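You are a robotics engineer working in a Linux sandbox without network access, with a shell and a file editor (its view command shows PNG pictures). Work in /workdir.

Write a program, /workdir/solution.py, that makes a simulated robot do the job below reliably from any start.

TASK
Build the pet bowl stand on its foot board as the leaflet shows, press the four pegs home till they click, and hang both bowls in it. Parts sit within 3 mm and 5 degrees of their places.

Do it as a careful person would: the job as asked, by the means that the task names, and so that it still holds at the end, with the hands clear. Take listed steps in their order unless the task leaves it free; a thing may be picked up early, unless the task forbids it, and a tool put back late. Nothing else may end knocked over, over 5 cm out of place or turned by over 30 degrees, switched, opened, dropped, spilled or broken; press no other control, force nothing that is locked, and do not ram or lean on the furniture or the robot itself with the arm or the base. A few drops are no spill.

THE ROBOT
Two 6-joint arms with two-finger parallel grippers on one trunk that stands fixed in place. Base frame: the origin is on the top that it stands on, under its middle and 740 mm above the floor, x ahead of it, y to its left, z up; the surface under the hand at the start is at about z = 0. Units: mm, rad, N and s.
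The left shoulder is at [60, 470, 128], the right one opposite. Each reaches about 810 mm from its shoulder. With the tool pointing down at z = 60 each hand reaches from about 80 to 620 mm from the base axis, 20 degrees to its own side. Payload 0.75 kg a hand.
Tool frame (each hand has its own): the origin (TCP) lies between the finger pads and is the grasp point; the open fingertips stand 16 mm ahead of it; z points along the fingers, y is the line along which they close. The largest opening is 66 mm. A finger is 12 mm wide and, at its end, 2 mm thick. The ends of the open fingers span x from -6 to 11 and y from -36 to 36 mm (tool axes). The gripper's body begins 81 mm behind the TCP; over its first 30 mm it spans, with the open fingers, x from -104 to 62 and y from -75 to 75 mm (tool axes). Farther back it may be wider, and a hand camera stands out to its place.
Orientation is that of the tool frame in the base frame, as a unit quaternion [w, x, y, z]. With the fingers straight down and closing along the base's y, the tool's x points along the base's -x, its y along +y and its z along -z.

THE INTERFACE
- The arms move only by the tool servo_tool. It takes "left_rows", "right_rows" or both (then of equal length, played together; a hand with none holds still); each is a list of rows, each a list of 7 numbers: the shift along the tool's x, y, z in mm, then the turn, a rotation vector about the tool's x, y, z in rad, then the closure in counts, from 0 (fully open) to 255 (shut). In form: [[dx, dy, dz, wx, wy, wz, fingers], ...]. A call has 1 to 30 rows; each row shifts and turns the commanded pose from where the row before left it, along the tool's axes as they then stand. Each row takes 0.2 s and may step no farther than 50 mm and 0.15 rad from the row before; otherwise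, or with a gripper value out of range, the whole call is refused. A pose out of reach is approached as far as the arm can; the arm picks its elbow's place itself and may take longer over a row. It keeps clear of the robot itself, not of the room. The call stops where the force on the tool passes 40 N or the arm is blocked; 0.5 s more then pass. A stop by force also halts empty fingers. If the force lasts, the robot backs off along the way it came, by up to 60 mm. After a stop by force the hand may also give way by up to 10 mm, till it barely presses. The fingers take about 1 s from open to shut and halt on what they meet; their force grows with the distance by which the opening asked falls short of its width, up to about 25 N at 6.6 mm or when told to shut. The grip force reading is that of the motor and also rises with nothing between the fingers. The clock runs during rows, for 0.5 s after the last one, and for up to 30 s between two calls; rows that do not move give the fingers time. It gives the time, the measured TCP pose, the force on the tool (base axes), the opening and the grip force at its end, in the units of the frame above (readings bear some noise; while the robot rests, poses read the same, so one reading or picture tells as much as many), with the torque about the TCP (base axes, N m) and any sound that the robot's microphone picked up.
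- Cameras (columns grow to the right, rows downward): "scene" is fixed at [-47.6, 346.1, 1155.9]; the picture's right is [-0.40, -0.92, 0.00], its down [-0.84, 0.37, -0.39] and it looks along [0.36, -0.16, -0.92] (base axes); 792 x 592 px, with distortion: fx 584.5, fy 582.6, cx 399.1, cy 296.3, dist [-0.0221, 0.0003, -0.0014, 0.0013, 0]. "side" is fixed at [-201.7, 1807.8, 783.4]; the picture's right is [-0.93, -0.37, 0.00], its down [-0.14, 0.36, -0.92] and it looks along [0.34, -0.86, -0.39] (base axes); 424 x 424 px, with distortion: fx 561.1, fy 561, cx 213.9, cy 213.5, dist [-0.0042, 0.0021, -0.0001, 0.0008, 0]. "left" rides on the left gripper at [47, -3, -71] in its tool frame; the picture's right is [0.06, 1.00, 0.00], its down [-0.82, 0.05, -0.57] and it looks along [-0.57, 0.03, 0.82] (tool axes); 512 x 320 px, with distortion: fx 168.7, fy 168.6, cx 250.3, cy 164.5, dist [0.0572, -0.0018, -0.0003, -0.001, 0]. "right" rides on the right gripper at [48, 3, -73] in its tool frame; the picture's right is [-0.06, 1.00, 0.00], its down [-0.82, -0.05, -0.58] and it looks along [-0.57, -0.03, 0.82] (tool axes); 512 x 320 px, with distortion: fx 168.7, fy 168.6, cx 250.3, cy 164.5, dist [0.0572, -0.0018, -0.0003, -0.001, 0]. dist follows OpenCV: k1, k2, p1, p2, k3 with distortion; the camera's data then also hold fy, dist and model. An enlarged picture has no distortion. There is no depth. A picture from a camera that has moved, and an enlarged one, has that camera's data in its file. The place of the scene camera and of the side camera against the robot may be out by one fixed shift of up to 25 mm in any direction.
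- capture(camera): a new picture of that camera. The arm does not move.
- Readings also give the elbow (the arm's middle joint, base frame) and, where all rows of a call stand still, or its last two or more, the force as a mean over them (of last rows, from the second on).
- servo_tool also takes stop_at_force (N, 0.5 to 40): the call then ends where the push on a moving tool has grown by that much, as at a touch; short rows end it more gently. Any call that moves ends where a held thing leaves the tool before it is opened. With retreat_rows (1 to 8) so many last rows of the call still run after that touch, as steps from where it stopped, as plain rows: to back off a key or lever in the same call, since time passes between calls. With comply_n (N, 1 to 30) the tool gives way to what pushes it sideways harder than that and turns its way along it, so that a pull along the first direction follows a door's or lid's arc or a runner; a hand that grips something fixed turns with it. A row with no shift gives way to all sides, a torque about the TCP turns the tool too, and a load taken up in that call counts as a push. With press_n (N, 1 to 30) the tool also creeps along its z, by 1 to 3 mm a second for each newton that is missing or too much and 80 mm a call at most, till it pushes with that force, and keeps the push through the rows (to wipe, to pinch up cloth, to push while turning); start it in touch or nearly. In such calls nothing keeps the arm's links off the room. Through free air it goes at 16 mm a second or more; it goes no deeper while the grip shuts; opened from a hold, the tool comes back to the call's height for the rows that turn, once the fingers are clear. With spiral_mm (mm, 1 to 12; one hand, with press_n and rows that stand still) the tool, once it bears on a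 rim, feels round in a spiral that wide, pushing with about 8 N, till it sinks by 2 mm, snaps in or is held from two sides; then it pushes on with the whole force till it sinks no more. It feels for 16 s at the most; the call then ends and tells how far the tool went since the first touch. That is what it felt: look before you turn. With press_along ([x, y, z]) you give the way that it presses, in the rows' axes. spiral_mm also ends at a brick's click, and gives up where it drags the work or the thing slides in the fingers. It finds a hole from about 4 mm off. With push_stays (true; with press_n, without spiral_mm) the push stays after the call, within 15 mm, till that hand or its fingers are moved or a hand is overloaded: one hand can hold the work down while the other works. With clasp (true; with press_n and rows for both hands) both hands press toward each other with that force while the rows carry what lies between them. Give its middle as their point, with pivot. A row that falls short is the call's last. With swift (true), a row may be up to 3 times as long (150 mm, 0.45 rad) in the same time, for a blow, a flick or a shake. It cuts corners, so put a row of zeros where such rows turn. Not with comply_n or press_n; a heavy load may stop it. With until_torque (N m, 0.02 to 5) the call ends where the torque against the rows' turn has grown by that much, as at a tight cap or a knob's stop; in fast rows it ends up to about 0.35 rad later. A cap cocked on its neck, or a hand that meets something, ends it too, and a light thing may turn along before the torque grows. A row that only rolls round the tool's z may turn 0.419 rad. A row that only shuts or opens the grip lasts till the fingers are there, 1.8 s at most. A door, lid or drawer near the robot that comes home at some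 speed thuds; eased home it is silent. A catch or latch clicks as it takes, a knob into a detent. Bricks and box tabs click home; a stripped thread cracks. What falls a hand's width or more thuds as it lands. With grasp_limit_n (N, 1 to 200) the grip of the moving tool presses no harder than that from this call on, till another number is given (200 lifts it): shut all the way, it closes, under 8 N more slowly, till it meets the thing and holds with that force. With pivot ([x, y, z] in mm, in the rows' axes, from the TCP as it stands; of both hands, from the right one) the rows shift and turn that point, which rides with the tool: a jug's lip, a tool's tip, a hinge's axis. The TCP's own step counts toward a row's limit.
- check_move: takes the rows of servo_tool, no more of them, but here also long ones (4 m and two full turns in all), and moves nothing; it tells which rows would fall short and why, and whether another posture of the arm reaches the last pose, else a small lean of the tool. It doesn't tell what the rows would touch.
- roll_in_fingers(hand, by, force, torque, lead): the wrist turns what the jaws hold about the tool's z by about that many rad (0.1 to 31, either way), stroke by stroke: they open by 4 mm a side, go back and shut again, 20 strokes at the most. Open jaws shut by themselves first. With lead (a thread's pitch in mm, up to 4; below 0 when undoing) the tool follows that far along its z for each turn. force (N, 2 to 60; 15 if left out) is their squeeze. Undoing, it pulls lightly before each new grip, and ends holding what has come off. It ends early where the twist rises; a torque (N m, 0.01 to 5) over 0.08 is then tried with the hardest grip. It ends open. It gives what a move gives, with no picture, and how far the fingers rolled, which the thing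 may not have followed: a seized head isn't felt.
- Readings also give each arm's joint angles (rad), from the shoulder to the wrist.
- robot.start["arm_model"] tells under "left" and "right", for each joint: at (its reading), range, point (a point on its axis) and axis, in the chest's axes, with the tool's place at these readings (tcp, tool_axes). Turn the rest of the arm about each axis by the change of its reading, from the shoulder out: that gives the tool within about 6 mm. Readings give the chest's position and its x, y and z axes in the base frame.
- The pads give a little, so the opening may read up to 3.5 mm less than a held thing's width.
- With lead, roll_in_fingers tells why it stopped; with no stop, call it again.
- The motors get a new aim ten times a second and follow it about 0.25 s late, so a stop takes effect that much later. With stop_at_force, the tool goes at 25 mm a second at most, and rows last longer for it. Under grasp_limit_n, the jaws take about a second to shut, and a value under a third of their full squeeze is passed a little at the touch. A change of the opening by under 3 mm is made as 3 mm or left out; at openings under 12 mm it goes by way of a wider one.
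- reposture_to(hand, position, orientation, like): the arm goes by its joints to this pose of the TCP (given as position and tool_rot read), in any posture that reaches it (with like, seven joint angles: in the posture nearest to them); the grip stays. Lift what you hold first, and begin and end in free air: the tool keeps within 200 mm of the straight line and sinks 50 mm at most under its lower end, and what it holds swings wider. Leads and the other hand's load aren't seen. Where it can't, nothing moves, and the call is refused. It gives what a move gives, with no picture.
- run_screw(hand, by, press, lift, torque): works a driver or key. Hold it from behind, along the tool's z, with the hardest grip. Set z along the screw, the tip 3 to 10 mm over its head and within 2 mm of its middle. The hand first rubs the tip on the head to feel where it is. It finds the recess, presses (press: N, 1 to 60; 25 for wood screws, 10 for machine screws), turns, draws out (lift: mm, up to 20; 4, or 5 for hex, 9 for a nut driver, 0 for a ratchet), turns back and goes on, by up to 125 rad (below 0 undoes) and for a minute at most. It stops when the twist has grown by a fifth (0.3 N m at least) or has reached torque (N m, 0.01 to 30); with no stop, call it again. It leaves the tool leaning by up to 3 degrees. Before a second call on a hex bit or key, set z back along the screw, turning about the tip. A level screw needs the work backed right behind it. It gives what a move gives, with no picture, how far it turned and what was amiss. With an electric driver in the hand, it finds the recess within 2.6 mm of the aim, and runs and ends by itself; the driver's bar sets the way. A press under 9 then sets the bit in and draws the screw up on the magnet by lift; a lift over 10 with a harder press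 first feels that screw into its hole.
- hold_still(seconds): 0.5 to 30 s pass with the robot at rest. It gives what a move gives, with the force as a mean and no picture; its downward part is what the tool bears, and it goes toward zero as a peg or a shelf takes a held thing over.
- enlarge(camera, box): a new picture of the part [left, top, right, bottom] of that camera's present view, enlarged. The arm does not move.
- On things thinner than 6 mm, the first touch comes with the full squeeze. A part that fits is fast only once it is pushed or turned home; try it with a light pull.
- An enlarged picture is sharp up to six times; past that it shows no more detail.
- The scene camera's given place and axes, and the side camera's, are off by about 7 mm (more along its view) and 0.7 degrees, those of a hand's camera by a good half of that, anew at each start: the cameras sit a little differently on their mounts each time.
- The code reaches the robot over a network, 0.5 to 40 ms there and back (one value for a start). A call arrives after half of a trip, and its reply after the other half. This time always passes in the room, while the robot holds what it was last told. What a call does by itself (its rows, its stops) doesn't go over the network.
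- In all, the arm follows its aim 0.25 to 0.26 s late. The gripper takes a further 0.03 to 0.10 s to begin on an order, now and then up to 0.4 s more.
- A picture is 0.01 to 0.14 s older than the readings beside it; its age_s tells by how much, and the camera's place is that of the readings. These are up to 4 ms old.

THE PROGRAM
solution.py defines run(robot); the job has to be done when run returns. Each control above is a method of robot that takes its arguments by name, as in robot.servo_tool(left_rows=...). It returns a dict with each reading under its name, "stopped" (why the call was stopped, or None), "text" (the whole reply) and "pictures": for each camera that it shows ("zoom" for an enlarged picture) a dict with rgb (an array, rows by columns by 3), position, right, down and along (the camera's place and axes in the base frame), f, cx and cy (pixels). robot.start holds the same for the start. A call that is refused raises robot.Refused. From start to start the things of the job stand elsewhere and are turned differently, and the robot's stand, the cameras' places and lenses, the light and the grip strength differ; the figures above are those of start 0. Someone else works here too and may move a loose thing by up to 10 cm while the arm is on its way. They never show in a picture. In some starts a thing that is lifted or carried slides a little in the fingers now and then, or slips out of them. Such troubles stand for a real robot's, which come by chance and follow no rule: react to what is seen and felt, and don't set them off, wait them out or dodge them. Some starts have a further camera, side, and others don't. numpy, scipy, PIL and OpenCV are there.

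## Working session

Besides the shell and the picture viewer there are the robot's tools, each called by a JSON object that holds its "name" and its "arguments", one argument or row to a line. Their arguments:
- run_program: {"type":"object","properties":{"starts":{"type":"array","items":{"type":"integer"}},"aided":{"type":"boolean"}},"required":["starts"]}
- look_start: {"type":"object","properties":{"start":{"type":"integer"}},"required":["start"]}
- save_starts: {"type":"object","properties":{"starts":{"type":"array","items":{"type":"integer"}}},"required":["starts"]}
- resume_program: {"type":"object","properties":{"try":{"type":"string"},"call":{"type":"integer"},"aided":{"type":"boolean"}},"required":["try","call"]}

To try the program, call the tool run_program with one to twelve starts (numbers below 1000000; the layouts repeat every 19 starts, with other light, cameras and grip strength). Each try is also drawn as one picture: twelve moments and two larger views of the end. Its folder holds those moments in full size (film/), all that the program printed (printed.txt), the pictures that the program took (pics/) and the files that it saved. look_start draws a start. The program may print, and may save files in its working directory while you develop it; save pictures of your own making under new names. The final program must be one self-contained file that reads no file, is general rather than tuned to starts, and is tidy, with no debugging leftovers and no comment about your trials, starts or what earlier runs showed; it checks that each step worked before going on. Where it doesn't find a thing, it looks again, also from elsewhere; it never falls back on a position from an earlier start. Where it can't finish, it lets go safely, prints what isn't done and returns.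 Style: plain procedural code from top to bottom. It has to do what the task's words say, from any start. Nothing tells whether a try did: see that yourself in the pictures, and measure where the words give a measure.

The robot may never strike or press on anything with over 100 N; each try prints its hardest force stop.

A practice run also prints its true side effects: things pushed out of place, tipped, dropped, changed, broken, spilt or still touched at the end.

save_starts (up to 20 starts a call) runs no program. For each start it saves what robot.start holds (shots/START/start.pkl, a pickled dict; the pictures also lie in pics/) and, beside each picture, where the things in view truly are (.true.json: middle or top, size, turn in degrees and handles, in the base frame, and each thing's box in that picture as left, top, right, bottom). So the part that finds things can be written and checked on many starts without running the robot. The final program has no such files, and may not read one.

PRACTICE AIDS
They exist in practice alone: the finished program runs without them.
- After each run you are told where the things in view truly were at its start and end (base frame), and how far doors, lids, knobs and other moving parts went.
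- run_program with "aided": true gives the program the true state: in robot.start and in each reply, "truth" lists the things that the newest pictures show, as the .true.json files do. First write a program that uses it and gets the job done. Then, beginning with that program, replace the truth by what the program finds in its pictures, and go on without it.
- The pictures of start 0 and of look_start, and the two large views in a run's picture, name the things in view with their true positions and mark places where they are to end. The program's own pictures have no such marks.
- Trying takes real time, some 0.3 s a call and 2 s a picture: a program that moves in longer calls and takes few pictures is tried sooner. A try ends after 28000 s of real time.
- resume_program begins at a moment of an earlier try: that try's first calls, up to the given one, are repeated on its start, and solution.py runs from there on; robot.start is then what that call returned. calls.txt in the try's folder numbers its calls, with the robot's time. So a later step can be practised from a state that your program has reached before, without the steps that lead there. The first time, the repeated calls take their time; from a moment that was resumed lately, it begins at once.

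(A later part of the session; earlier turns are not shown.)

```bash
cd /workdir; cat src/j_plan.py src/i_map.py
```

```text
# ---------------------------------------------------------------- where the parts belong, and how they can be held

def seat_table():
    """The seats in the leaflet's order: pose on the board, depth of the fit, and the points of earlier seats that take the part."""
    seats = []

    def add(kind, x, y, z, yaw, depth, mates):
        seats.append(dict(kind=kind, T=pose((x, y, z)) @ turned(EZ, yaw), depth=depth, mates=[(m, np.r_[p, z]) for m, p in mates]))

    add('board', 0, 0, 0, 0, 0, [])
    for (x, y), yaw in zip(CORNERS, (0, 270, 90, 180)):
        add('leg', x, y, 48.7, yaw, 16.8, [(0, (x - 20, y)), (0, (x + 20, y))])
    for y, yaw, legs in ((-66, 0, (1, 3)), (66, 180, (2, 4))):
        add('long rail', 0, y, 88.2, yaw, 28, zip(legs, [(-134, y), (134, y)]))
    for x, legs in ((-145, (1, 2)), (145, (3, 4))):
        add('end rail', x, 0, 88.2, 90, 28, zip(legs, [(x, -55), (x, 55)]))
    add('cross rail', 0, 0, 92.2, 90, 20, [(5, (0, -61)), (6, (0, 61))])
    add('top', 0, 0, 109.2, 0, 0, enumerate(CORNERS, 1))
    for x, y in CORNERS:
        add('peg', x, y, 107.2, 0, 30, [(10, (x - 20, y)), (10, (x + 20, y))])
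    for x, y in BOWL_HOLES:
        add('bowl', x, y, 97.5, 0, 39, [(10, (x - 20, y)), (10, (x + 20, y))])
    return seats


SEATS = seat_table()
PINCH, FINGERTIP = np.array([4.3, 0, 10]), np.array([4.3, 0, 16.3])
SPINS = [rot(EZ * k * np.pi / 12) for k in range(24)]
ALIKE = {'end rail': HALF_TURNS, 'cross rail': HALF_TURNS, 'top': HALF_TURNS, 'peg': SPINS, 'bowl': SPINS}
PASSED_ON = ('leg', 'long rail', 'end rail', 'cross rail')
LET_GO_ABOVE = {'peg': 10, 'bowl': 27}
LEEWAY = {'leg': 2.5, 'long rail': (9, 4), 'end rail': (9, 4), 'cross rail': (9, 4), 'top': 1.6, 'peg': 3, 'bowl': 8}
PUSHES = {'leg': (8, 16), 'long rail': (5, 10), 'end rail': (5, 10), 'cross rail': (5, 10), 'peg': (10, 17, 24, 31), 'bowl': (4,)}


def seat_pose(index, foot=None):
    """Where a part has to go, given where the parts that take it (or just the one under a foot) really are."""
    seat, board = SEATS[index], locate('board')
    if any(m not in state['seated'] for m, _ in seat['mates']):
        return board @ seat['T']
    meant = np.array([p for _, p in seat['mates']])
    found = np.array([apply(inv(board) @ locate(state['seated'][m]) @ inv(SEATS[m]['T']), p) for m, p in seat['mates']])
    a, b = meant - meant.mean(0), found - found.mean(0)
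    yaw = np.arctan2(np.cross(a, b)[:, 2].sum(), (a * b).sum())
    used = slice(None) if foot is None or 'rail' not in seat['kind'] else [np.linalg.norm(meant - apply(seat['T'], foot), axis=1).argmin()]
    return board @ pose(found[used].mean(0), rot(EZ * yaw)) @ pose(-meant[used].mean(0)) @ seat['T']


def pinches(point, inward, across, width, pitches, cost=0.0):
    """Tool poses in a part's frame that pinch a point from one side, at some pitches and either way round."""
    return [dict(T=facing(point, inward, way * across) @ turned(EY, pitch) @ pose(-PINCH), width=width, cost=cost, roll=0.45)
            for way in (1, -1) for pitch in pitches]


def grasp_list(kind):
    """The ways to hold a kind of part. A bowl hangs level only if the outer fingertip reaches its wall under the rim."""
    fan, grasps = (0, -20, 20, -35, 35), []
    if kind == 'leg':
        for across in (EX, EY):
            grasps += pinches((0, 0, 20), -EZ, across, 30, (0, -20, 20, -35, 35, -50, 50))
            for way in (1, -1):
                grasps += pinches((0, 0, -17), way * np.cross(across, EZ), across, 30, fan)
    elif 'rail' in kind:
        height = SHAPES[kind]['half'][2]
        for x, cost in ((-18, 0), (18, 0), (-60, 0.5), (60, 0.5)) if kind == 'long rail' else ((0, 0), (-28, 0.4), (28, 0.4)):
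            for way in (1, -1) if kind == 'long rail' else (1,):
                grasps += pinches((x, 0, way * (14 - height) / 2), -way * EZ, EY, 14, fan, cost)
                grasps += pinches((x, way * 3, 0), -way * EY, EZ, 2 * height, fan, cost)
    elif kind == 'top':
        grasps = pinches((0, 0, 2.5), -EZ, EX, 27.5, (0, -12, 12, -24, 24, -34, 34))
    elif kind == 'peg':
        for pitch in (0, 20, 42, 60, 80, 100, 120):
            grasps += [dict(g, T=g['T'] @ pose(-2.4 * EZ)) for g in pinches((0, 0, 14.5), -EZ, EY, 18, (pitch, -pitch) if pitch else (0,))
                       if g['T'][1, 1] > 0]
    elif kind == 'bowl':
        lean = rot(EY * np.radians(31))
        grasps = [dict(g, roll=0.75) for g in pinches((50.7, 0, 6.1), -lean @ EZ, lean @ EX, 10, (0, -14, 14, -26, 26))]
    hull = walls_of(HULLS[kind])
    return [g for g in grasps if clearance(hand_bodies(g['T'], 66)[8:], hull) > 6]


GRASPS = {kind: grasp_list(kind) for kind in SHAPES}


# ---------------------------------------------------------------- planning a part's way into its seat

STANDOFF = 65


def backed(T, distance):
    return T @ pose(-EZ * distance)


def raised(T, height):
    return pose(EZ * height) @ T


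def tilt_of(T):
    return np.degrees(np.arccos(np.clip(-T[2, 2], -1, 1)))


def strain(q):
    """How awkward a posture is: stretched out, or with the wrist straight, folded or wrung."""
    return (3 * max(0, 0.95 - q[2]) + 2 * max(0, 0.7 - q[4]) + 3 * max(0, q[4] - 1.85)
            + 0.5 * max(0, abs(q[3]) - 0.8) + 0.2 * max(0, abs(q[5]) - 2))


def stances(hand, grasp, poses, lift, fuss):
    """The ways a hand can reach a part at one of these poses, back off and lift it, as (cost, pose's number, postures), best first."""
    found = []
    for i, P in enumerate(poses):
        T = P @ grasp['T']
        q = solve(hand, T) if tilt_of(T) < 53 and abs(T[2, 1]) < grasp['roll'] else None
        others = [] if q is None else [solve(hand, U, q, 0.07) for U in (backed(T, STANDOFF), raised(T, lift))]
        if others and all(o is not None and np.abs(o - q).max() < 0.8 for o in others):
            cost = grasp['cost'] + fuss * (tilt_of(T) / 45) ** 2 + 2 * T[2, 1] ** 2 + max(map(strain, [q] + others))
            found.append((cost, i, [q] + others))
    return sorted(found, key=lambda f: f[0])


def crowding(hand, grasp, postures, walls):
    """The widest opening for which there is room at the postures, and what the lack of room costs."""
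    bodies = [arm_bodies(hand, q, 66) for q in postures]
    body = min(clearance(b[1:2] + b[10:], walls, 22) for b in bodies)
    for extra in (28, 18, 11) if body > 7 else ():
        opening = min(66, grasp['width'] + extra)
        fingers = arm_bodies(hand, postures[0], opening)[2:10]
        tips, sides = clearance(fingers, walls, 8), clearance([(s, raised(T, 5)) for s, T in fingers], walls, 8)
        if tips > 0.3 and sides > min(4, extra / 5):
            return opening, (22 - body) / 20 + (28 - extra) / 30
    return None, np.inf


def best_stance(hand, grasp, poses, lift, fuss, walls):
    """The least costly stance for which there is room: (cost, pose's number, opening), or None."""
    best = None
    for cost, i, postures in stances(hand, grasp, poses, lift, fuss)[:12]:
        if best is None or cost < best[0]:
            opening, more = crowding(hand, grasp, postures, walls)
            if opening and (best is None or cost + more < best[0]):
                best = cost + more, i, opening
    return best


def meeting(name, giver, held_by, taken_by, walls):
    """The cost of passing a part from one hand to the other, and its pose for that."""
    G = {giver: held_by['T'], OTHER[giver]: taken_by['T']}
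    wide = [min(66, g['width'] + 24) for g in (held_by, taken_by)]
    room = min(clearance(hand_bodies(backed(held_by['T'], a), wide[0] if a else held_by['width']),
                         walls_of(hand_bodies(backed(taken_by['T'], b), wide[1])), 18) for a, b in ((0, 0), (0, 30), (5, 0), (30, 0)))
    across, down = G['right'][:3, 2] - G['left'][:3, 2], G['right'][:3, 2] + G['left'][:3, 2]
    if room < 8 or np.linalg.norm(across) < 0.5:
        return np.inf, None
    middle = (G['left'][:3, 3] + G['right'][:3, 3]) / 2
    centred, found = inv(facing(middle, -down + 1e-3 * G['left'][:3, 0], across)), []
    for x, y, z, pitch, roll in itertools.product((270, 350), (0, -70, 70), (220, 290), (0, -30, 25), (0, -20, 20)):
        M = pose((x, y, z)) @ turned(EY, pitch) @ turned(EX, roll) @ centred
        qs = [(hand, solve(hand, backed(M @ G[hand], d), None, 0.15)) for hand in SIDE for d in (0, STANDOFF)]
        if all(q is not None for _, q in qs) and all(np.abs(qs[k][1] - qs[k + 1][1]).max() < 0.8 for k in (0, 2)):
            found.append((sum(strain(q) for _, q in qs) / 2 + z / 1000 + abs(pitch) / 300 + abs(roll) / 200, M, qs))
    for cost, M, qs in sorted(found, key=lambda f: f[0])[:25]:
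        apart = clearance(arm_bodies(*qs[0], 66)[:2], walls_of(arm_bodies(*qs[2], 66)))
        if apart > 30 and clearance(part_bodies(name, M), walls) > 30 and all(room_at(hand, q, walls, 66) > 30 for hand, q in qs):
            return 0.8 + cost + (18 - room) / 15, M
    return np.inf, None


def free_spots(name, walls):
    """Poses in which a part could be put down on the bench, well clear of the rest."""
    rng, shape, spots = np.random.default_rng(len(state['mishaps'])), SHAPES[kind_of(name)], []
    rests = [rest @ pose(R=R) for rest in shape['rests'] for R in shape.get('twins', [np.eye(3)])]
    for x, y, yaw in rng.uniform((130, -380, 0), (540, 600, 360), (3000, 3)):
        M = pose((x, y, 0)) @ turned(EZ, yaw) @ rests[len(spots) % len(rests)]
        if len(spots) < 200 + 40 * len(rests) and clearance(part_bodies(name, M), walls[1:], 30) >= 30:
            spots.append(M)
    return spots


def alike_turns(kind):
    return [pose(R=R) for R in ALIKE.get(kind, [np.eye(3)])]


def empty_seats(kind):
    return [index for index, seat in enumerate(SEATS) if seat['kind'] == kind and index not in state['seated']]


def loose_parts(*kinds):
    return [name for name in parts(*kinds) if not things[name]['lost'] and name not in state['seated'].values()]


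def still_to_come(kind):
    """The solids of the parts that are yet to be built in before those of a kind."""
    first = [seat['kind'] for seat in SEATS].index(kind)
    return [(s, seat_pose(i) @ U) for i in range(first) if i not in state['seated'] for s, U in HULLS[SEATS[i]['kind']]]


def shunned(*key):
    return state['mishaps'].get(key, 0)


def ways_to_pick(name, walls):
    """For each hand and grasp with which a part can be picked up: the cost and the step."""
    found, turns = {}, alike_turns(kind_of(name))
    for hand, (g, grasp) in itertools.product(SIDE, enumerate(GRASPS[kind_of(name)])):
        best = best_stance(hand, grasp, [locate(name) @ S for S in turns], 50, 0.4, walls)
        if best:
            found[hand, g] = best[0] + shunned(name, hand, g) + shunned(name), dict(
                do='pick', hand=hand, name=name, grasp=dict(grasp, T=turns[best[1]] @ grasp['T']), opening=best[2], blame=(name, hand, g))
    return found


def ways_to_place(kind, grasps, nodes, walls):
    """The same for putting a part of a kind into an empty seat. Awkward seats are favoured, as they only get harder."""
    found, turns = {}, alike_turns(kind)
    for index in empty_seats(kind):
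        poses = [raised(seat_pose(index), LET_GO_ABOVE.get(kind, 0)) @ S for S in turns]
        options = {node: best_stance(node[0], grasps[node[1]], poses, SEATS[index]['depth'] + 30, 1.5, walls) for node in nodes}
        options = {node: best for node, best in options.items() if best}
        for node, (cost, i, opening) in options.items():
            cost += shunned(index, node[0]) - 1.5 * min(options.values())[0]
            if node not in found or cost < found[node][0]:
                found[node] = cost, dict(do='place', hand=node[0], seat=index, turn=inv(turns[i]), opening=opening, blame=(index, node[0]))
    return found


def hemmed_in(name):
    """Tells if a part lies so close to the board that the growing stand will put it out of reach."""
    later = walls_of(still_to_come(kind_of(name)), 8)
    return (clearance(part_bodies(name), later, 200) < 200 and not ways_to_pick(name, np.concatenate([walls_of(room_bodies([name])), later])))


def plan(names, squeeze=0):
    """The first step of the best way to bring one of these like parts into a seat, or None if there is no way.

    A way is a chain of (hand, grasp), linked by passing the part on or by putting it down. A part whose turn has not
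    come yet is only put down where it will be easy to get. With squeeze, the hands may come so much closer to things."""
    name, kind = names[0], kind_of(names[0])
    grasps, turns, holder, later = list(GRASPS[kind]), alike_turns(kind), things[name]['parent'], still_to_come(kind)

    def around(skip, more=()):
        walls = walls_of(room_bodies(skip) + list(more), -squeeze)
        walls[0, :, 3] -= 0.8 * squeeze
        return walls

    room = around([name] if holder or len(names) == 1 else [], later)
    nodes, starts = list(itertools.product(SIDE, range(len(grasps)))), {}
    if holder:
        grasps.append(dict(grasps[0], T=inv(things[name]['T']), width=arms[holder]['width'], cost=0))
        starts[holder, len(grasps) - 1] = 0, None
    for other in () if holder else names:
        for node, option in ways_to_pick(other, around([other])).items():
            starts[node] = min(option, starts.get(node, option), key=lambda o: o[0])
    ends = ways_to_place(kind, grasps, nodes + list(starts) * bool(holder), room)
    spots = functools.cache(lambda: free_spots(name, room))

    @functools.cache
    def on_bench(node):
        found = {}
        for cost, i, postures in stances(node[0], grasps[node[1]], [M @ S for M in spots() for S in turns], 50, 0.4):
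            found.setdefault(i // len(turns), (cost, i % len(turns), postures))
        return found

    @functools.cache
    def room_on_bench(node, i):
        return crowding(node[0], grasps[node[1]], on_bench(node)[i][2], room)

    @functools.cache
    def link(a, b):
        options = [(np.inf, None)]
        for S in turns if a[0] != b[0] and kind in PASSED_ON and not later else ():
            taken_by = dict(grasps[b[1]], T=S @ grasps[b[1]]['T'])
            cost, M = meeting(name, a[0], grasps[a[1]], taken_by, room)
            options.append((cost, dict(do='pass', hand=a[0], at=M, grasp=taken_by, blame=(kind, b))))
        shared = sorted(on_bench(a).keys() & on_bench(b).keys(), key=lambda i: on_bench(a)[i][0] + on_bench(b)[i][0])
        for i in shared[:20]:
            cost = 0.8 + on_bench(a)[i][0] + on_bench(b)[i][0]
            if cost < min(option[0] for option in options) and room_on_bench(a, i)[0]:
                options.append((cost + room_on_bench(a, i)[1] + room_on_bench(b, i)[1], dict(
                    do='put down', hand=a[0], at=spots()[i] @ turns[on_bench(a)[i][1]], opening=room_on_bench(a, i)[0], blame=(kind, b))))
        cost, step = min(options, key=lambda option: option[0])
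        return cost + shunned(kind, b) + 0.4 * things[name]['handled'], step

    chains = [(starts[a][0] + ends[a][0], [a]) for a in starts if a in ends and not later]
    chains += [(starts[a][0] + ends[b][0] + 1.0, [a, b]) for a in starts for b in ends if a != b or later]
    best = np.inf, None
    for relay in (False, True):
        if relay:
            chains = [(starts[a][0] + ends[b][0] + grasps[m[1]]['cost'] + 2.0, [a, m, b]) for a in starts for b in ends for m in nodes]
        before = link.cache_info().currsize
        for bound, chain in sorted(chains, key=lambda c: c[0]):
            if bound >= best[0] or link.cache_info().currsize - before > (40 if best[1] else 500):
                break
            cost = starts[chain[0]][0] + ends[chain[-1]][0]
            for a, b in zip(chain, chain[1:]):
                cost += link(a, b)[0] if cost < best[0] else 0
            if cost < best[0]:
                best = cost, chain
    cost, chain = best
    return chain and dict(starts[chain[0]][1] or (link(*chain[:2]) if len(chain) > 1 else ends[chain[0]])[1], cost=cost, chain=chain)


# ---------------------------------------------------------------- the survey, and getting to know the arms

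WOOD = ['top', 'leg', 'long rail', 'end rail', 'cross rail']
AT_REST = (1e3, 1e3, 0.15), (0.1, 0.1, 1e3)


def begin(robot):
    """Sets up the filter from the first readings."""
    for table in (state, things, arms):
        table.clear()
    lenses = {camera: as_view(robot.start['pictures'][camera]) for camera in ('scene', 'left', 'right')}
    state.update(robot=robot, reply=robot.start, cov=np.zeros((0, 0)), lens=lenses, fixtures=[], seated={0: 'board'}, mishaps={}, clicks=0)
    for lens in lenses.values():
        lens['grey'] = bench_colour(lens)
    hang('scene camera', None, lenses['scene']['T'], doubt((14, 14, 18), 0.8))
    for hand in SIDE:
        q = read_joints(robot.start, hand)
        T, mount = fk(hand, q), inv(fk(hand, q)) @ lenses[hand]['T']
        arms[hand] = dict(q=q, offsets=np.zeros(6), mount=mount, width=robot.start[hand + '_gripper_width'], closure=0, aim=T, adrift=True,
                          lag=LAG_MEAN.copy(), **{'lag cov': np.array([np.diag(s ** 2) for s in LAG_SPREAD])})
        hang(hand + ' base', None, np.eye(4), spread(np.eye(4), (6, 6, 3), (0.15, 0.15, 0.4), pose(SHOULDER[hand])))
        hang(hand + ' arm', hand + ' base', T, np.diag(np.radians([0.01, 0.4, 0.5, 2.2, 2.2, 2.2]) ** 2))
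        hang(hand, hand + ' arm', np.eye(4), WOBBLE)
        hang(hand + ' camera', hand, mount, doubt((3.2, 3.2, 5.5), 0.5))
        hang(hand + ' fingers', hand, np.eye(4), doubt(0.01, 0.01))
    note_reply(robot.start)


def bench_picture():
    """The whole bench from the scene camera, put together from enlarged pictures."""
    lens = dict(state['lens']['scene'], T=locate('scene camera'))
    uv = project(lens, np.array(list(itertools.product(range(BENCH[0], BENCH[1], 20), range(BENCH[2], BENCH[3], 20), [0.0]))))
    uv, size = uv[in_picture(lens, uv)], np.array(lens['rgb'].shape[1::-1]) / 2.4
    lo, hi = uv.min(0), np.maximum(uv.max(0), uv.min(0) + size)
    starts = [np.linspace(a, b - s, int(np.ceil((b - a) / (s - 12)))) for a, b, s in zip(lo, hi, size)]
    boxes = [np.r_[c, c + size] for c in map(np.array, itertools.product(*starts)) if ((uv > c) & (uv < c + size)).all(1).any()]
    tiles = [as_view(state['robot'].enlarge(camera='scene', box=[int(v) for v in b])['pictures']['zoom']) for b in boxes]
    return dict(stitch(tiles), T=lens['T'], frame='scene camera', grey=lens['grey'])


def unexplained(view, skip=()):
    """The pixels of the bench that no known part covers."""
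    area = np.zeros(view['rgb'].shape[:2], np.uint8)
    cv2.fillConvexPoly(area, project(view, [(BENCH[i], BENCH[j], 0) for i, j in ((0, 2), (0, 3), (1, 3), (1, 2))]).astype(np.int32), 1)
    for name in parts():
        if not things[name]['lost'] and kind_of(name) not in skip:
            cv2.fillConvexPoly(area, hull_pixels(view, SHAPES[kind_of(name)], locate(name), 2), 0)
    for body, T in state['fixtures']:
        cv2.fillConvexPoly(area, cv2.convexHull(project(view, apply(T, body['skin'])).clip(-1e4, 1e4).astype(np.int32)), 0)
    return area


def missing(kind):
    """The names of a kind's parts whose place is not known."""
    names = [f'{kind} {i + 1}' if SHAPES[kind]['count'] > 1 else kind for i in range(SHAPES[kind]['count'])]
    return [name for name in names if name not in things or things[name]['lost']]


def enter(view, kind, T, rest):
    """Enters a part found at T, where it must lie as rest does but for a level shift and turn."""
    name, camera = missing(kind)[0], locate(view['frame'])
    cov = spread(T, (1, 1, 30), 1e-3, facing(T[:3, 3], T[:3, 3] - camera[:3, 3], EY)) + spread(T, 1e-3, (2, 2, 1))
    hang(name, view['frame'], inv(camera) @ T, cov, kind=kind, lost=False, lead=0.0, handled=0)
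    rehang(name, None, 0)
    turn = (T @ inv(rest))[:3, :3]
    level = pose(T[:3, 3] * [1, 1, 0], rot(EZ * np.arctan2(turn[1, 0] - turn[0, 1], turn[0, 0] + turn[1, 1]))) @ rest
    expect(name, None, level, spread(level, *AT_REST) + (kind == 'peg') * doubt(0.3, 2))
    observe(view, name)
    return name


def settle_twin(view, name):
    """Turns a part's frame so that its slots or its notch agree with the pictures so far; tells if it had to."""
    view['T'], shape, walls = locate(view['frame']), SHAPES[kind_of(name)], screens(view, name)
    scores = np.array([edge_support(view, shape, locate(name) @ pose(R=R), walls) for R in shape['twins']])
    scores[0] += things[name]['lead']
    turn_frame(name, pose(R=shape['twins'][scores.argmax()]))
    things[name]['lead'] = np.diff(np.sort(scores))[-1]
    return scores.argmax() > 0


def turn_frame(name, turn):
    at, A = things[name]['at'], adjoint(inv(turn))
    things[name]['T'] = things[name]['T'] @ turn
    state['cov'][at] = A @ state['cov'][at]
    state['cov'][:, at] = state['cov'][:, at] @ A.T


def find_standing_pegs(view):
    """Pegs in their holder show as dark heads over its holes."""
    view['T'] = locate(view['frame'])
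    T, ring = locate('holder'), np.array(ring_points(EZ * 20, 6.5, (0, 90)))[:, :3]
    bare = np.median(sample(view['rgb'], project(view, apply(T, [(x, 0, 10) for x in (-80, -44, 0, 44, 80)]))), 0)
    for x, y in HOLDER_HOLES:
        U = pose(apply(T, (x, y, 0)) * [1, 1, 0] + EZ * 25)
        head = np.median(sample(view['rgb'], project(view, apply(U, ring))), 0)
        known = any(gap(locate(name), U)[0] < 10 for name in parts('peg') if not things[name]['lost'])
        if head[1] < 0.65 * bare[1] and missing('peg') and not known:
            enter(view, 'peg', U, pose(EZ * 25))


def gather(view, kinds, level=0.0):
    """Enters the missing parts of these kinds that a picture from above shows lying at a level."""
    kinds = [kind for kind in kinds if missing(kind)]
    if kinds:
        view.update(T=locate(view['frame']), backdrop=None)
        loose = min(1.0, np.trace(relative(view['frame'], None)[2][3:5, 3:5]) / np.radians(1) ** 2)
        for hit in find_parts(view, kinds, unexplained(view, ['board', 'top'] if level else []), level, loose):
            if missing(hit['kind']):
                name = enter(view, hit['kind'], locate(view['frame']) @ hit['seen'], hit['rest'])
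                if 'twins' in SHAPES[hit['kind']]:
                    close = take_picture('scene', corners_of(name, 5))
                    observe(close, name)
                    settle_twin(close, name)


def stand_shape():
    """Once rails hide the board's edges, the stand is known by the wooden parts built in, as one shape."""
    built = [SEATS[index] for index in state['seated'] if SEATS[index]['kind'] in WOOD]
    if len(built) > 4:
        spans = [np.sort(apply(seat['T'], np.outer((-1, 1), SHAPES[seat['kind']]['half'])).round(1), 0) for seat in built]
        return dict(block_shape([span.clip((-999, -999, 12)).T.ravel() for span in spans]), material='pine', half=SHAPES['board']['half'])


def survey(posture=PARKED):
    """With the arms out of the way, checks the stand and the loose parts and looks for those that are missing."""
    withdraw(posture)
    view = bench_picture()
    for name in parts():
        if name == 'board':
            recheck(view, name, spread(locate(name), (50, 50, 0), (0, 0, 12)), stand_shape())
        elif not things[name]['lost'] and things[name]['parent'] is None and observe(view, name) is False:
            things[name]['lost'] = True
    for kinds in (['board'], ['holder'], WOOD, ['bowl']):
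        gather(view, kinds)
    if not missing('holder'):
        find_standing_pegs(view)
    gather(view, ['peg'])
    state['fixtures'] = state['fixtures'] or find_leaflet(view, unexplained(view))
    return view


def viewpoint(hand, target, distance, avoid=()):
    """A posture from which a hand's camera sees a point clear of the fingers, unlike the postures to avoid."""
    rng, walls, best = np.random.default_rng(len(avoid)), obstacles(hand), None
    mount = things[hand + ' camera']['T'][:3, 3]
    for _ in range(300):
        toward = unit(target - SHOULDER[hand])
        T = facing((0, 0, 0), toward * rng.uniform(0, 1.2) - EZ + rng.normal(0, 0.45, 3), rng.normal(size=3))
        T[:3, 3] = target - T[:3, :3] @ (mount + unit([-0.15, 0, 1]) * distance * rng.uniform(0.9, 1.4))
        q = solve(hand, T, margin=0.2)
        if q is None or abs(q[3]) > 1.6 or T[2, 3] < 130 or T[2, 2] > -0.5:
            continue
        unlike = min([np.linalg.norm((q - other)[3:]) for other in avoid], default=0)
        cost = np.abs(q - joints(hand)).max() + np.linalg.norm(T[:3, 3] - target) / 200 - 2 * min(unlike, 1.3)
        if (best is None or cost < best[0]) and room_at(hand, q, walls, 66, load_of(hand)) > 30:
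            best = cost, q
    return None if best is None else best[1]


def calibrate(hand):
    """Learns how a hand's camera sits, from its fingers, and how the arm misreads, from known parts; tells if that worked."""
    postures, good = [], 0
    own = sorted(parts(*WOOD), key=lambda name: np.linalg.norm(locate(name)[:3, 3] - SHOULDER[hand] - [250, 150 * SIDE[hand], 0]))
    for name in ['board', 'board'] + own[:1] + ['board'] * 3:
        q = viewpoint(hand, locate(name)[:3, 3], 260, postures)
        if q is None or travel(hand, q):
            continue
        postures.append(q)
        view = take_picture(hand)
        if np.trace(relative(hand + ' camera', hand)[2][:3, :3]) > 0.5:
            for width in (14, 34):
                shape = finger_shape(grip(hand, width))
                observe(dict(take_picture(hand), open=view['rgb']), hand + ' fingers', shape, 0.75)
            grip(hand, 66)
        if observe(view, name, least=0.7):
            good += 1
            for other in nearby(hand, 5):
                if other != name:
                    observe(view, other, least=0.7)
        if good == 3:
            break
    withdraw(RESTING, [hand])
    return good >= 2
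```

```bash
cd /workdir; cat src/g_belief.py src/h_move.py
```

```text
# ---------------------------------------------------------------- where everything is: one Kalman filter over a tree of frames

state = {}
things = {}
arms = {}
WOBBLE, JITTER = doubt(0.7, 0.2), doubt(0.1, 0.03)


def hang(name, parent, T, cov, **more):
    """Enters a frame afresh, with its pose relative to its parent (None is the room)."""
    if name not in things:
        n = len(state['cov'])
        state['cov'] = np.pad(state['cov'], (0, 6))
        things[name] = dict(at=slice(n, n + 6), gain=np.eye(6))
    things[name].update(parent=parent, T=T, **more)
    at = things[name]['at']
    state['cov'][at], state['cov'][:, at] = 0, 0
    state['cov'][at, at] = cov


def loosen(name, cov):
    at = things[name]['at']
    state['cov'][at, at] += cov


def locate(name):
    return np.eye(4) if name is None else locate(things[name]['parent']) @ things[name]['T']


def sensitivity(name):
    """How the filter's errors move a frame, in its own axes."""
    if name is None:
        return np.zeros((6, len(state['cov'])))
    thing = things[name]
    J = adjoint(inv(thing['T'])) @ sensitivity(thing['parent'])
    J[:, thing['at']] += thing['gain']
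    return J


def relative(name, frame):
    """The pose of one frame in another, its sensitivity and its covariance."""
    T = inv(locate(frame)) @ locate(name)
    H = sensitivity(name) - adjoint(inv(T)) @ sensitivity(frame)
    return T, H, H @ state['cov'] @ H.T


def rehang(name, parent, cov):
    """Lets a frame ride with another parent from now on, keeping what is known of it."""
    T, H, _ = relative(name, parent)
    P, at = state['cov'], things[name]['at']
    P[at] = H @ P
    P[:, at] = P @ H.T
    things[name].update(parent=parent, T=T)
    loosen(name, cov)


def correct(H, info, pull):
    """The filter's update for a measurement given by its information matrix and vector."""
    P = state['cov']
    K = P @ H.T @ np.linalg.inv(np.eye(6) + info @ H @ P @ H.T)
    P = P - K @ info @ H @ P
    state['cov'], change = (P + P.T) / 2, K @ pull
    for thing in things.values():
        thing['T'] = thing['T'] @ twist(thing['gain'] @ change[thing['at']])
    for hand, arm in arms.items():
        arm['offsets'] = arm['offsets'] + change[things[hand + ' arm']['at']]


def expect(name, frame, T, cov):
    """Tells the filter about where a frame must be in another."""
    now, H, _ = relative(name, frame)
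    info = np.linalg.inv(cov)
    correct(H, info, info @ untwist(inv(now) @ T))


def note_joints(hand, q):
    """Takes in a joint reading. What the arm's model misses changes as the arm travels."""
    arm, node, tool = arms[hand], things[hand + ' arm'], things[hand]
    T = fk(hand, q + arm['offsets'])
    far, angle = gap(T, node['T'])
    keep = np.exp(-far / 400 - angle / 80)
    arm['q'], node['T'] = q, T
    node['gain'] = np.kron(np.eye(2), T[:3, :3].T) @ jacobian(hand, q + arm['offsets'])
    tool['T'] = twist(keep * untwist(tool['T']))
    state['cov'][tool['at']] *= keep
    state['cov'][:, tool['at']] *= keep
    loosen(hand, (1 - keep ** 2) * WOBBLE + min(1.0, far + 3 * angle) * JITTER)


def parts(*kinds):
    return [name for name, thing in things.items() if 'kind' in thing and (not kinds or thing['kind'] in kinds)]


def kind_of(name):
    return things[name]['kind']


def held(hand):
    return next((name for name in parts() if things[name]['parent'] == hand), None)


def joints(hand):
    return arms[hand]['q'] + arms[hand]['offsets']


def part_bodies(name, T=None):
    T = locate(name) if T is None else T
    return [(s, T @ U) for s, U in HULLS[kind_of(name)]]


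def arm_bodies(hand, q=None, width=None, load=None):
    """The solids of an arm and of its load, given as (part, pose in the tool's frame)."""
    base = things[hand + ' base']['T']
    upper, fore, _, tool = (base @ T for T in link_frames(hand, joints(hand) if q is None else q))
    tool = tool @ things[hand]['T']
    bodies = [(UPPER_ARM, upper), (FOREARM, fore)] + hand_bodies(tool, arms[hand]['width'] if width is None else width)
    return (part_bodies(load[0], tool @ load[1]) if load else []) + bodies


def room_bodies(skip=()):
    """Everything but the arms and the parts named."""
    fixed = [(s, things[hand + ' base']['T'] @ pose(SHOULDER[hand]) @ U) for hand in SIDE for s, U in PEDESTAL]
    loose = [body for name in parts() if name not in skip and not things[name]['lost'] for body in part_bodies(name)]
    return [(s, np.eye(4)) for s in [BENCH_TOP, NEXT_BENCH] + MAST] + fixed + state['fixtures'] + loose


# ---------------------------------------------------------------- looking

def take_picture(camera, points=None, most=6.0):
    """A picture, enlarged so far that it just shows the points."""
    robot, lens, frame = state['robot'], state['lens'][camera], camera + ' camera'
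    size, zoom = np.array(lens['rgb'].shape[1::-1]), 1.0
    if points is not None:
        uv = project(dict(lens, T=locate(frame)), points).clip(0, size)
        zoom = min(most, (size / (np.ptp(uv, axis=0) + 6)).min())
    if zoom > 1.15:
        corner = ((uv.min(0) + uv.max(0) - size / zoom) / 2).clip(0, size - size / zoom)
        picture = robot.enlarge(camera=camera, box=[int(v) for v in np.r_[corner, corner + size / zoom]])['pictures']['zoom']
    else:
        picture = robot.capture(camera=camera)['pictures'][camera]
    return dict(as_view(picture), T=locate(frame), frame=frame, grey=lens['grey'])


def screens(view, name):
    """The walls that may stand between a picture's camera and a part."""
    walls = [walls_of(room_bodies([name])[1:], -0.3)]
    for hand in SIDE:
        own, bodies = view['frame'] == hand + ' camera', arm_bodies(hand)
        margin = 0.7 if own else 0.7 + 2 * np.sqrt(np.diag(relative(hand, view['frame'])[2])[:3].max())
        walls.append(walls_of(bodies[:-1] if own else bodies, min(margin, 6)))
    walls, reach = np.concatenate(walls), np.linalg.norm(SHAPES[kind_of(name)]['half']) + 25
    h = heights(walls, [view['T'][:3, 3], locate(name)[:3, 3]])
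    return walls[~((h[..., 0] > 0) & (h[..., 1] > reach)).any(1) & (h[..., 0].max(1) > 0)]


def observe(view, name, shape=None, least=0.6):
    """Matches a part's edges in a picture and corrects the filter: True or False, None if it hardly shows."""
    view['T'], T = locate(view['frame']), locate(name)
    shape, walls = (shape, None) if shape else (SHAPES[kind_of(name)], screens(view, name))
    alike = [other for other in parts() if other != name and not things[other]['lost'] and SHAPES[kind_of(other)]['material'] == shape['material']]
    holes = [(hole, locate(top)) for top in parts('top') for hole in PEG_HOLES if shape['material'] == 'peg']
    view['backdrop'] = walls_of(holes + [body for other in alike for body in part_bodies(other)])
    P, N, outline, _, _, scale, _ = edges_in_view(view, shape, T, walls)
    if outline.sum() < 12 or scale[outline].sum() < 25:
        return None
    _, H, cov = relative(name, view['frame'])
    prior = 2 * cov + doubt(0.4, 0.2)
    across = np.c_[N, np.cross(P, N)]
    U, unsure = T, np.sqrt(((across @ prior) * across).sum(1).mean())
    if unsure > 1.6:
        U = search(view, shape, T, prior, walls, 900 if unsure > 6 else 300)[0]
    U, post, share = refine([view], shape, U, T, prior, walls, min(1.5, 1.2 * unsure))
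    shift = untwist(inv(T) @ U)
    if share < least or shift @ np.linalg.solve(prior, shift) > 30:
        return False
    info = np.linalg.inv(post) - np.linalg.inv(prior)
    extent, depth = np.square(shape['half']), np.r_[apply(inv(T), view['T'][:3, 3]) * shape.get('scale', 0), 0, 0, 0]
    soften = np.linalg.inv(np.eye(6) + info @ (doubt(0.15, np.degrees(0.3 / np.sqrt(extent.sum() - extent))) + np.outer(depth, depth)))
    correct(H, soften @ info, soften @ np.linalg.solve(post, shift))
    return True


def recheck(view, name, slack, shape=None):
    """Observes a part; if it is not where it was thought to be, searches for it within a slack."""
    seen = observe(view, name, shape)
    if seen is False:
        before = state['cov'].copy()
        loosen(name, slack)
        seen = observe(view, name, shape, 0.7)
        if not seen:
            state['cov'] = before
    return seen


def nearby(camera, count=4):
    """The parts that look largest from a camera."""
    view = dict(state['lens'][camera], T=locate(camera + ' camera'))
    seen = {name: apply(inv(view['T']), locate(name)[:3, 3]) for name in parts() if not things[name]['lost']}
    size = {name: max(SHAPES[kind_of(name)]['half']) / np.linalg.norm(p) for name, p in seen.items()
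            if p[2] > 30 and in_picture(view, pixels(view, p), -40)}
    return sorted(size, key=size.get, reverse=True)[:count]


def corners_of(name, grow=0.0):
    return apply(locate(name), (np.array(list(np.ndindex(2, 2, 2))) * 2 - 1) * np.add(SHAPES[kind_of(name)]['half'], grow))


# ---------------------------------------------------------------- moving joints that stick

STIFFNESS = np.array([43., 265, 227, 10.4, 37, 10.4])
LAG_MEAN = np.array([[0, 0, 2.5, 0], [0, -20, 9, 6], [-2.5, 0, 7.5, 0], [0, 0, 2.5, 0], [0, 0, 3, 0], [0, 0, 2.5, 0]]) * 1e-3
LAG_SPREAD = np.array([[2, 0, 2, 0], [6, 6, 4, 4], [4, 3, 3, 2], [3, 0, 2, 0], [3, 0, 2, 0], [3, 0, 2, 0]]) * 1e-3
LAG_DRIFT = np.array([1, 3, 2.5, 2, 2.5, 1.5]) * 1e-3
RESTING = np.array([-0.5, -0.7, 2.05, 0, 1.6, 0])
PARKED = np.array([-1.75, 0.3, 0.78, 0, 1.7, 0])


def lag_terms(q, ways):
    """A joint trails its command by a sag and, the way it moves, by friction; both grow with the reach."""
    fore = FORE * np.sin(q[1] + q[2])
    reach = np.array([0, (UPPER * np.sin(q[1] + CRANK) + fore) / 400, fore / 300, 0, 0, 0])
    return np.column_stack([np.ones(6), reach, ways, ways * reach])


def lag(hand, q, ways):
    return (lag_terms(q, ways) * arms[hand]['lag']).sum(1)


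def learn_lag(hand, aim, ways, travel):
    arm = arms[hand]
    terms, miss = lag_terms(arm['q'], ways), aim - arm['q'] - lag(hand, arm['q'], ways)
    for j, (h, P) in enumerate(zip(terms, arm['lag cov'])):
        P[0, 0] += LAG_DRIFT[j] ** 2 * min(1.0, 0.03 + travel / 150)
        if ways[j]:
            gain = P @ h / (h @ P @ h + 2e-3 ** 2)
            arm['lag'][j] += gain * np.clip(miss[j], -0.012, 0.012)
            P -= np.outer(gain, h @ P)


def note_reply(reply):
    state['reply'] = reply
    state['clicks'] += any(sound in str(reply.get('heard')) for sound in ('snap', 'click'))
    for hand, arm in arms.items():
        note_joints(hand, read_joints(reply, hand))
        arm['width'] = reply[hand + '_gripper_width']


def play(aims, **options):
    """Commands each hand through its list of joint angles; tells why the call stopped, if it did."""
    poses = {hand: [arms[hand]['aim']] + [fk(hand, q) for q in qs] for hand, qs in aims.items()}
    rows = {hand: [] for hand in aims}
    for i in range(max(map(len, aims.values()))):
        ends = {hand: (P[min(i, len(P) - 1)], P[min(i + 1, len(P) - 1)]) for hand, P in poses.items()}
        n = 1 + int(max(np.max(np.divide(gap(A, B), (49, 8.4))) for A, B in ends.values()))
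        for hand, (A, B) in ends.items():
            for k in range(n):
                step = untwist(inv(blend(A, B, k / n)) @ blend(A, B, (k + 1) / n))
                rows[hand].append([float(v) for v in step] + [arms[hand]['closure']])
    for first in range(0, max(map(len, rows.values())), 30):
        reply = state['robot'].servo_tool(**{hand + '_rows': r[first:first + 30] for hand, r in rows.items()}, **options)
        note_reply(reply)
        if reply['stopped']:
            for hand in aims:
                arms[hand].update(aim=read_pose(reply, hand), adrift=True)
            return reply['stopped']
    for hand, P in poses.items():
        arms[hand]['aim'] = P[-1]
    return None


def reset_command(hand):
    """In free air, makes the arm's commanded pose known again."""
    arm = arms[hand]
    q = arm['q'] + lag(hand, arm['q'], np.zeros(6))
    T = fk(hand, q)
    x, y, z, w = Rotation.from_matrix(T[:3, :3]).as_quat()
    try:
        note_reply(state['robot'].reposture_to(hand=hand, position=T[:3, 3].tolist(), orientation=[float(v) for v in (w, x, y, z)],
                                               like=np.insert(q, 2, 0).tolist()))
        arm.update(aim=T, adrift=False)
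    except state['robot'].Refused:
        arm['lag cov'][:, 0, 0] += 0.01 ** 2


def paced(hand, path, pace):
    """Commands for a path of true joint angles, eased in and out, and the way each joint ends up moving."""
    path = np.array([joints(hand)] + list(path)) - arms[hand]['offsets']
    poses = [fk(hand, q) for q in path]
    along = np.r_[0, np.cumsum([np.max(np.divide(gap(A, B), (46, 7.8))) + 1e-9 for A, B in zip(poses, poses[1:])])]
    n = int(np.ceil(along[-1] / pace + 1.2))
    speed = np.minimum(1, np.minimum((np.arange(n) + 1) / 1.7, (n - np.arange(n)) / 2.7))
    qs = np.column_stack([np.interp(np.r_[0, np.cumsum(speed)] / speed.sum(), along / along[-1], column) for column in path.T])
    ways = np.sign(np.diff(qs, axis=0)) * (np.abs(np.diff(qs, axis=0)) > 3e-4)
    aims = [q + lag(hand, q, way) for q, way in zip(qs[1:], ways)]
    return aims + aims[-1:], ways[-1] * (np.abs(qs[-1] - qs[max(0, n - 3)]) > 0.008)


def follow(paths, pace=1.0, free=True, **options):
    """Moves each hand along its path; only in free air does this teach the lags."""
    plans = {hand: paced(hand, path, pace) for hand, path in paths.items()}
    before = {hand: locate(hand) for hand in paths}
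    stopped = play({hand: aims for hand, (aims, _) in plans.items()}, **options)
    for hand, (aims, ways) in plans.items():
        if free and not stopped:
            learn_lag(hand, aims[-1], ways, gap(before[hand], locate(hand))[0])
    return stopped


def flange_goal(hand, T):
    return inv(things[hand + ' base']['T']) @ T @ inv(things[hand]['T'])


def solve(hand, T, near=None, margin=0.12):
    """True joint angles for a tool pose, well within the limits and away from the singular postures."""
    q = ik(hand, flange_goal(hand, T), near)
    if q is None or (q < Q_MIN + margin).any() or (q > Q_MAX - margin).any() or q[2] < 0.3 + 1.5 * margin or q[4] < 2.5 * margin:
        return None
    return q


def straight(hand, q, A, B, margin=0.12):
    """The joint path that takes the tool in a line from A, where the arm is at q, to B."""
    path, n = [], 1 + int(np.max(np.divide(gap(A, B), (15, 5))))
    for i in range(n):
        last, q = q, solve(hand, blend(A, B, (i + 1) / n), q, margin)
        if q is None or np.abs(q - last).max() > 0.4:
            return None
        path.append(q)
    return path


def slide(hand, T, pace=0.5, **options):
    """Moves the tool in a line to T; tells what went wrong, if anything."""
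    path = straight(hand, joints(hand), locate(hand), T, 0.03)
    return follow({hand: path}, pace, **options) if path else 'out of reach'


def shortfall(hand, T, point):
    now = locate(hand)
    return np.r_[apply(T, point) - apply(now, point), rotvec(T @ inv(now))]


def settle(hand, T, point, within, tries=5):
    """Nudges the joints till a point of the tool is where T puts it, to within (level mm, height mm, tilt and turn in degrees)."""
    arm, boost = arms[hand], np.zeros(6)
    limit = np.r_[within[0], within[0], within[1], np.radians([within[2], within[2], within[3]])]
    for attempt in range(tries + 1):
        miss = shortfall(hand, T, point)
        good = np.abs(miss) < limit
        if good.all() or attempt == tries:
            return good.all()
        J, q = jacobian(hand, joints(hand), point), arm['q']
        step = np.zeros(6)
        if not good[3:].all():
            step = np.linalg.solve(J, miss)
            step[3:] *= np.abs(step[3:]) > 0.5 * limit[3:].min()
        if good[2]:
            miss[2] = 0
        step[:3] = np.linalg.solve(J[:3, :3], miss[:3] - J[:3, 3:] @ step[3:])
        step[:3] *= np.abs(step[:3]) * np.linalg.norm(J[:3, :3] / limit[:3, None], axis=0) > 0.4
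        step *= min(1.0, 0.06 / np.abs(step).max(initial=1e-9))
        ways = np.sign(step)
        aim = q + step + lag(hand, q, ways) + ways * np.maximum(boost * ways, 0)
        if play({hand: [aim, aim]}):
            return False
        moved = (arm['q'] - q) * ways > 0.001
        boost = np.where(moved, 0, ways * (np.maximum(boost * ways, 0) + 0.0015))
        learn_lag(hand, aim, ways * moved, 0)


def set_fingers(hand, width):
    arms[hand]['closure'] = int(np.clip(round((66 - width) / 0.2588), 0, 255))


def grip(hand, width):
    """Opens or shuts the fingers with the arm at rest, and tells the opening they come to."""
    set_fingers(hand, width)
    note_reply(state['robot'].servo_tool(**{hand + '_rows': [[0, 0, 0, 0, 0, 0, arms[hand]['closure']]]}))
    return arms[hand]['width']


# ---------------------------------------------------------------- finding a free way

def load_of(hand):
    return (held(hand), things[held(hand)]['T']) if held(hand) else None


def obstacles(hand, skip=()):
    return walls_of(room_bodies([held(hand), *skip]) + arm_bodies(OTHER[hand]))


def room_at(hand, q, walls, width=None, load=None, enough=40.0):
    """The clearance of an arm at q; its upper arm, which starts at its own pedestal, is left out."""
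    return clearance([b for b in arm_bodies(hand, q, width, load) if b[0] is not UPPER_ARM], walls, enough)


def route(hand, goal, start=None, skip=()):
    """A joint path to the goal that keeps clear of everything: the direct one, or one arched over it."""
    start = joints(hand) if start is None else start
    walls, load = obstacles(hand, skip), load_of(hand)
    width = max(arms[hand]['width'], 0 if load else 66 - 0.2588 * arms[hand]['closure'])
    ends = [room_at(hand, q, walls, width, load) for q in (start, goal)]
    tips = [fk(hand, q)[:3, 3] for q in (start, goal)]
    n = 8 + int(np.abs((goal - start) * [500, 500, 400, 200, 200, 120]).max() / 20)
    s, rng = np.linspace(0, 1, n + 1)[1:, None], np.random.default_rng(1)
    arch = np.minimum(1, np.minimum(s, 1 - s) / 0.3)
    arch = arch * (2 - arch)
    bulges = [np.array([0, -a, -b, 0, 0, 0]) for a, b in ((0, 0), (0.08, 0.05), (0.16, 0.1), (0.3, 0.1), (0.3, -0.15), (0.45, 0.2), (0.6, -0.1))]
    bulges += list(rng.normal([0, -0.35, 0, 0, 0, 0], [0.3, 0.25, 0.3, 0.3, 0.3, 0.3], (40, 6)))
    for wanted in (25, 12):
        for i, bulge in enumerate(bulges):
            share = s if i == 0 else s * s * (3 - 2 * s)
            path = start + share * (goal - start) + arch * bulge
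            if (path < Q_MIN + 0.08).any() or (path > Q_MAX - 0.08).any() or path[:, 2].min() < 0.35 or path[:, 4].min() < min(0.25, start[4]):
                continue
            for q in path[rng.permutation(n)]:
                tip = fk(hand, q)[:3, 3]
                need = min([wanted] + [end - 2 + 0.15 * np.linalg.norm(tip - p) for end, p in zip(ends, tips)])
                if room_at(hand, q, walls, width, load, need + 1) < need:
                    break
            else:
                return list(path)
    return None


def travel(hand, goal, skip=()):
    """Takes an arm through free air to true joint angles; tells what went wrong, if anything."""
    if arms[hand]['adrift'] and room_at(hand, joints(hand), obstacles(hand), None, load_of(hand)) > 15:
        reset_command(hand)
    if np.abs(goal - joints(hand)).max() < 0.02:
        return None
    path = route(hand, goal, skip=skip)
    return follow({hand: path}) if path else 'no free way'


def withdraw(posture, hands=tuple(SIDE)):
    """Takes the arms, together if that is safe, to a posture out of the way."""
    hands = [hand for hand in hands if np.abs(posture - joints(hand)).max() > 0.15]
    paths = {hand: route(hand, posture) for hand in hands if not arms[hand]['adrift']}
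    if len(paths) == 2 and all(paths.values()) and all(min(SIDE[h] * -fk(h, q)[1, 3] for q in paths[h]) > 120 for h in SIDE):
        follow(paths)
    for hand in hands + hands[:1]:
        if np.abs(posture - joints(hand)).max() > 0.15:
            travel(hand, posture)
```

```bash
cd /workdir; cat tmp/lg.sh; ls runs | tail -12; grep -n "STEP\|^ *[0-9]* *[0-9]* place\|SEATED" runs/024_start2/dbg.txt | cut -c1-130 | sed -n 1,60p
```

```text
#!/bin/bash
# tmp/lg.sh run [from to [more]]
awk -v a=${2:-0} -v b=${3:-99999} '$1>=a && $1<=b' runs/$1/dbg.txt | grep -E "STEP|REPLY|dip|bear|feel|turned|lined| out |letgo|inspect|press|-> [a-z]|NO PLAN|LOST|Error|survey|${4:-XXX}" | sed -e "s/np.float64//; s/'//g; s/  */ /g" | cut -c1-150
023_start2
023_start7
023_start9
024_start0
024_start2
024_start7
024_start9
025_start9
026_start9
027_start9
028_start9
029_start9
89: 51    73 STEP pick right leg 1 58 [('right', 19), ('left', 7)] 1.0 cpu 1
111: 62    85 STEP pass right [('right', 68), ('left', 7)] 1.0 cpu 0
124: 66    93 STEP pass right [('right', 68), ('left', 34)] 1.0 cpu 0
154: 82   109 STEP place left 4 57.1 [('left', 68)] 0.0 cpu 0
217:111   130 place . -> None cpu 2.4
218:111   130 SEATED
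220:111   130 STEP pick right leg 4 58 [('right', 19), ('left', 7)] 1.0 cpu 0
243:122   147 STEP pass right [('right', 68), ('left', 7)] 1.0 cpu 0
256:126   155 STEP pass right [('right', 68), ('left', 41)] 1.1 cpu 0
287:141   179 STEP place left 3 56.9 [('left', 68)] 0.0 cpu 0
353:172   207 place . -> None cpu 2.5
354:172   207 SEATED
356:172   207 STEP pick right leg 3 58 [('right', 58), ('left', 1)] 1.4 cpu 0
377:184   224 STEP pass right [('right', 68), ('left', 1)] 1.4 cpu 0
401:198   246 STEP place left 2 57.1 [('left', 68)] 0.3 cpu 0
456:229   271 place . -> None cpu 2.2
457:229   271 SEATED
459:229   271 STEP pick right leg 2 58 [('right', 60), ('left', 44)] 2.1 cpu 0
476:240   288 STEP pass right [('right', 68), ('left', 38)] 2.0 cpu 0
506:255   309 STEP place left 1 56.9 [('left', 68)] 0.9 cpu 0
568:284   334 place . -> None cpu 2.3
569:284   334 SEATED
571:284   334 STEP pick left long rail 1 42 [('left', 1)] 0.4 cpu 1
595:297   352 STEP place left 6 41.2 [('left', 152)] 0.3 cpu 0
697:338   381 place . -> None cpu 3.8
698:338   381 SEATED
700:338   381 STEP pick right long rail 2 42 [('right', 118), ('left', 4)] 3.6 cpu 0
724:352   400 STEP pass right [('right', 152), ('left', 47), ('right', 6)] 3.4 cpu 2
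753:367   426 STEP pass left [('left', 152), ('right', 77)] 1.8 cpu 0
783:384   450 STEP place right 5 41.2 [('right', 152)] 0.3 cpu 0
1265:641   630 place . -> does not go in cpu 17.6
1282:651   646 STEP place right 5 41.2 [('right', 152)] 1.4 cpu 0
1749:870   804 place . -> does not go in cpu 16.7
1766:879   819 STEP place right 5 41.2 [('right', 152)] 1.5 cpu 0
2198:1061   944 place . -> does not go in cpu 16.0
2215:1071   960 STEP pass right [('right', 152), ('left', 38)] 1.3 cpu 0
2247:1087   990 STEP place left 5 41.0 [('left', 152)] 0.1 cpu 0
2335:1118  1016 place . -> None cpu 3.5
2336:1118  1016 SEATED
2338:1118  1016 STEP pick left end rail 1 42 [('left', 0)] 0.0 cpu 0
2353:1128  1029 STEP place left 8 40.9 [('left', 60)] 0.0 cpu 0
2456:1169  1059 place . -> None cpu 3.8
2457:1169  1059 SEATED
2459:1169  1059 STEP pick left end rail 2 42 [('left', 5), ('right', 40)] 3.4 cpu 2
2482:1180  1076 STEP pass left [('left', 60), ('right', 25)] 2.7 cpu 2
2508:1196  1101 STEP place right 7 40.9 [('right', 60)] 0.0 cpu 0
2685:1281  1161 place . -> None cpu 6.3
2686:1281  1161 SEATED
2688:1281  1161 STEP pick right cross rail 42 [('right', 25), ('left', 0)] 2.7 cpu 1
2704:1293  1178 STEP pass right [('right', 60), ('left', 0)] 2.3 cpu 2
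2731:1307  1203 STEP place left 9 40.9 [('left', 60)] 0.0 cpu 0
2826:1348  1233 place . -> None cpu 3.0
2827:1348  1233 SEATED
2829:1348  1233 STEP pick left top 55.5 [('left', 0)] 0.0 cpu 0
2851:1359  1249 STEP place left 10 53.6 [('left', 14)] 0.0 cpu 0
2926:1396  1280 place . -> None cpu 3.7
2927:1396  1280 SEATED
2929:1396  1280 STEP pick left peg 2 46 [('left', 8), ('left', 4)] 2.8 cpu 2
2949:1407  1296 STEP put down left 44.5 [('left', 13), ('left', 3)] 2.8 cpu 2
2962:1415  1310 STEP pick left peg 2 46 [('left', 4)] 1.7 cpu 1
```

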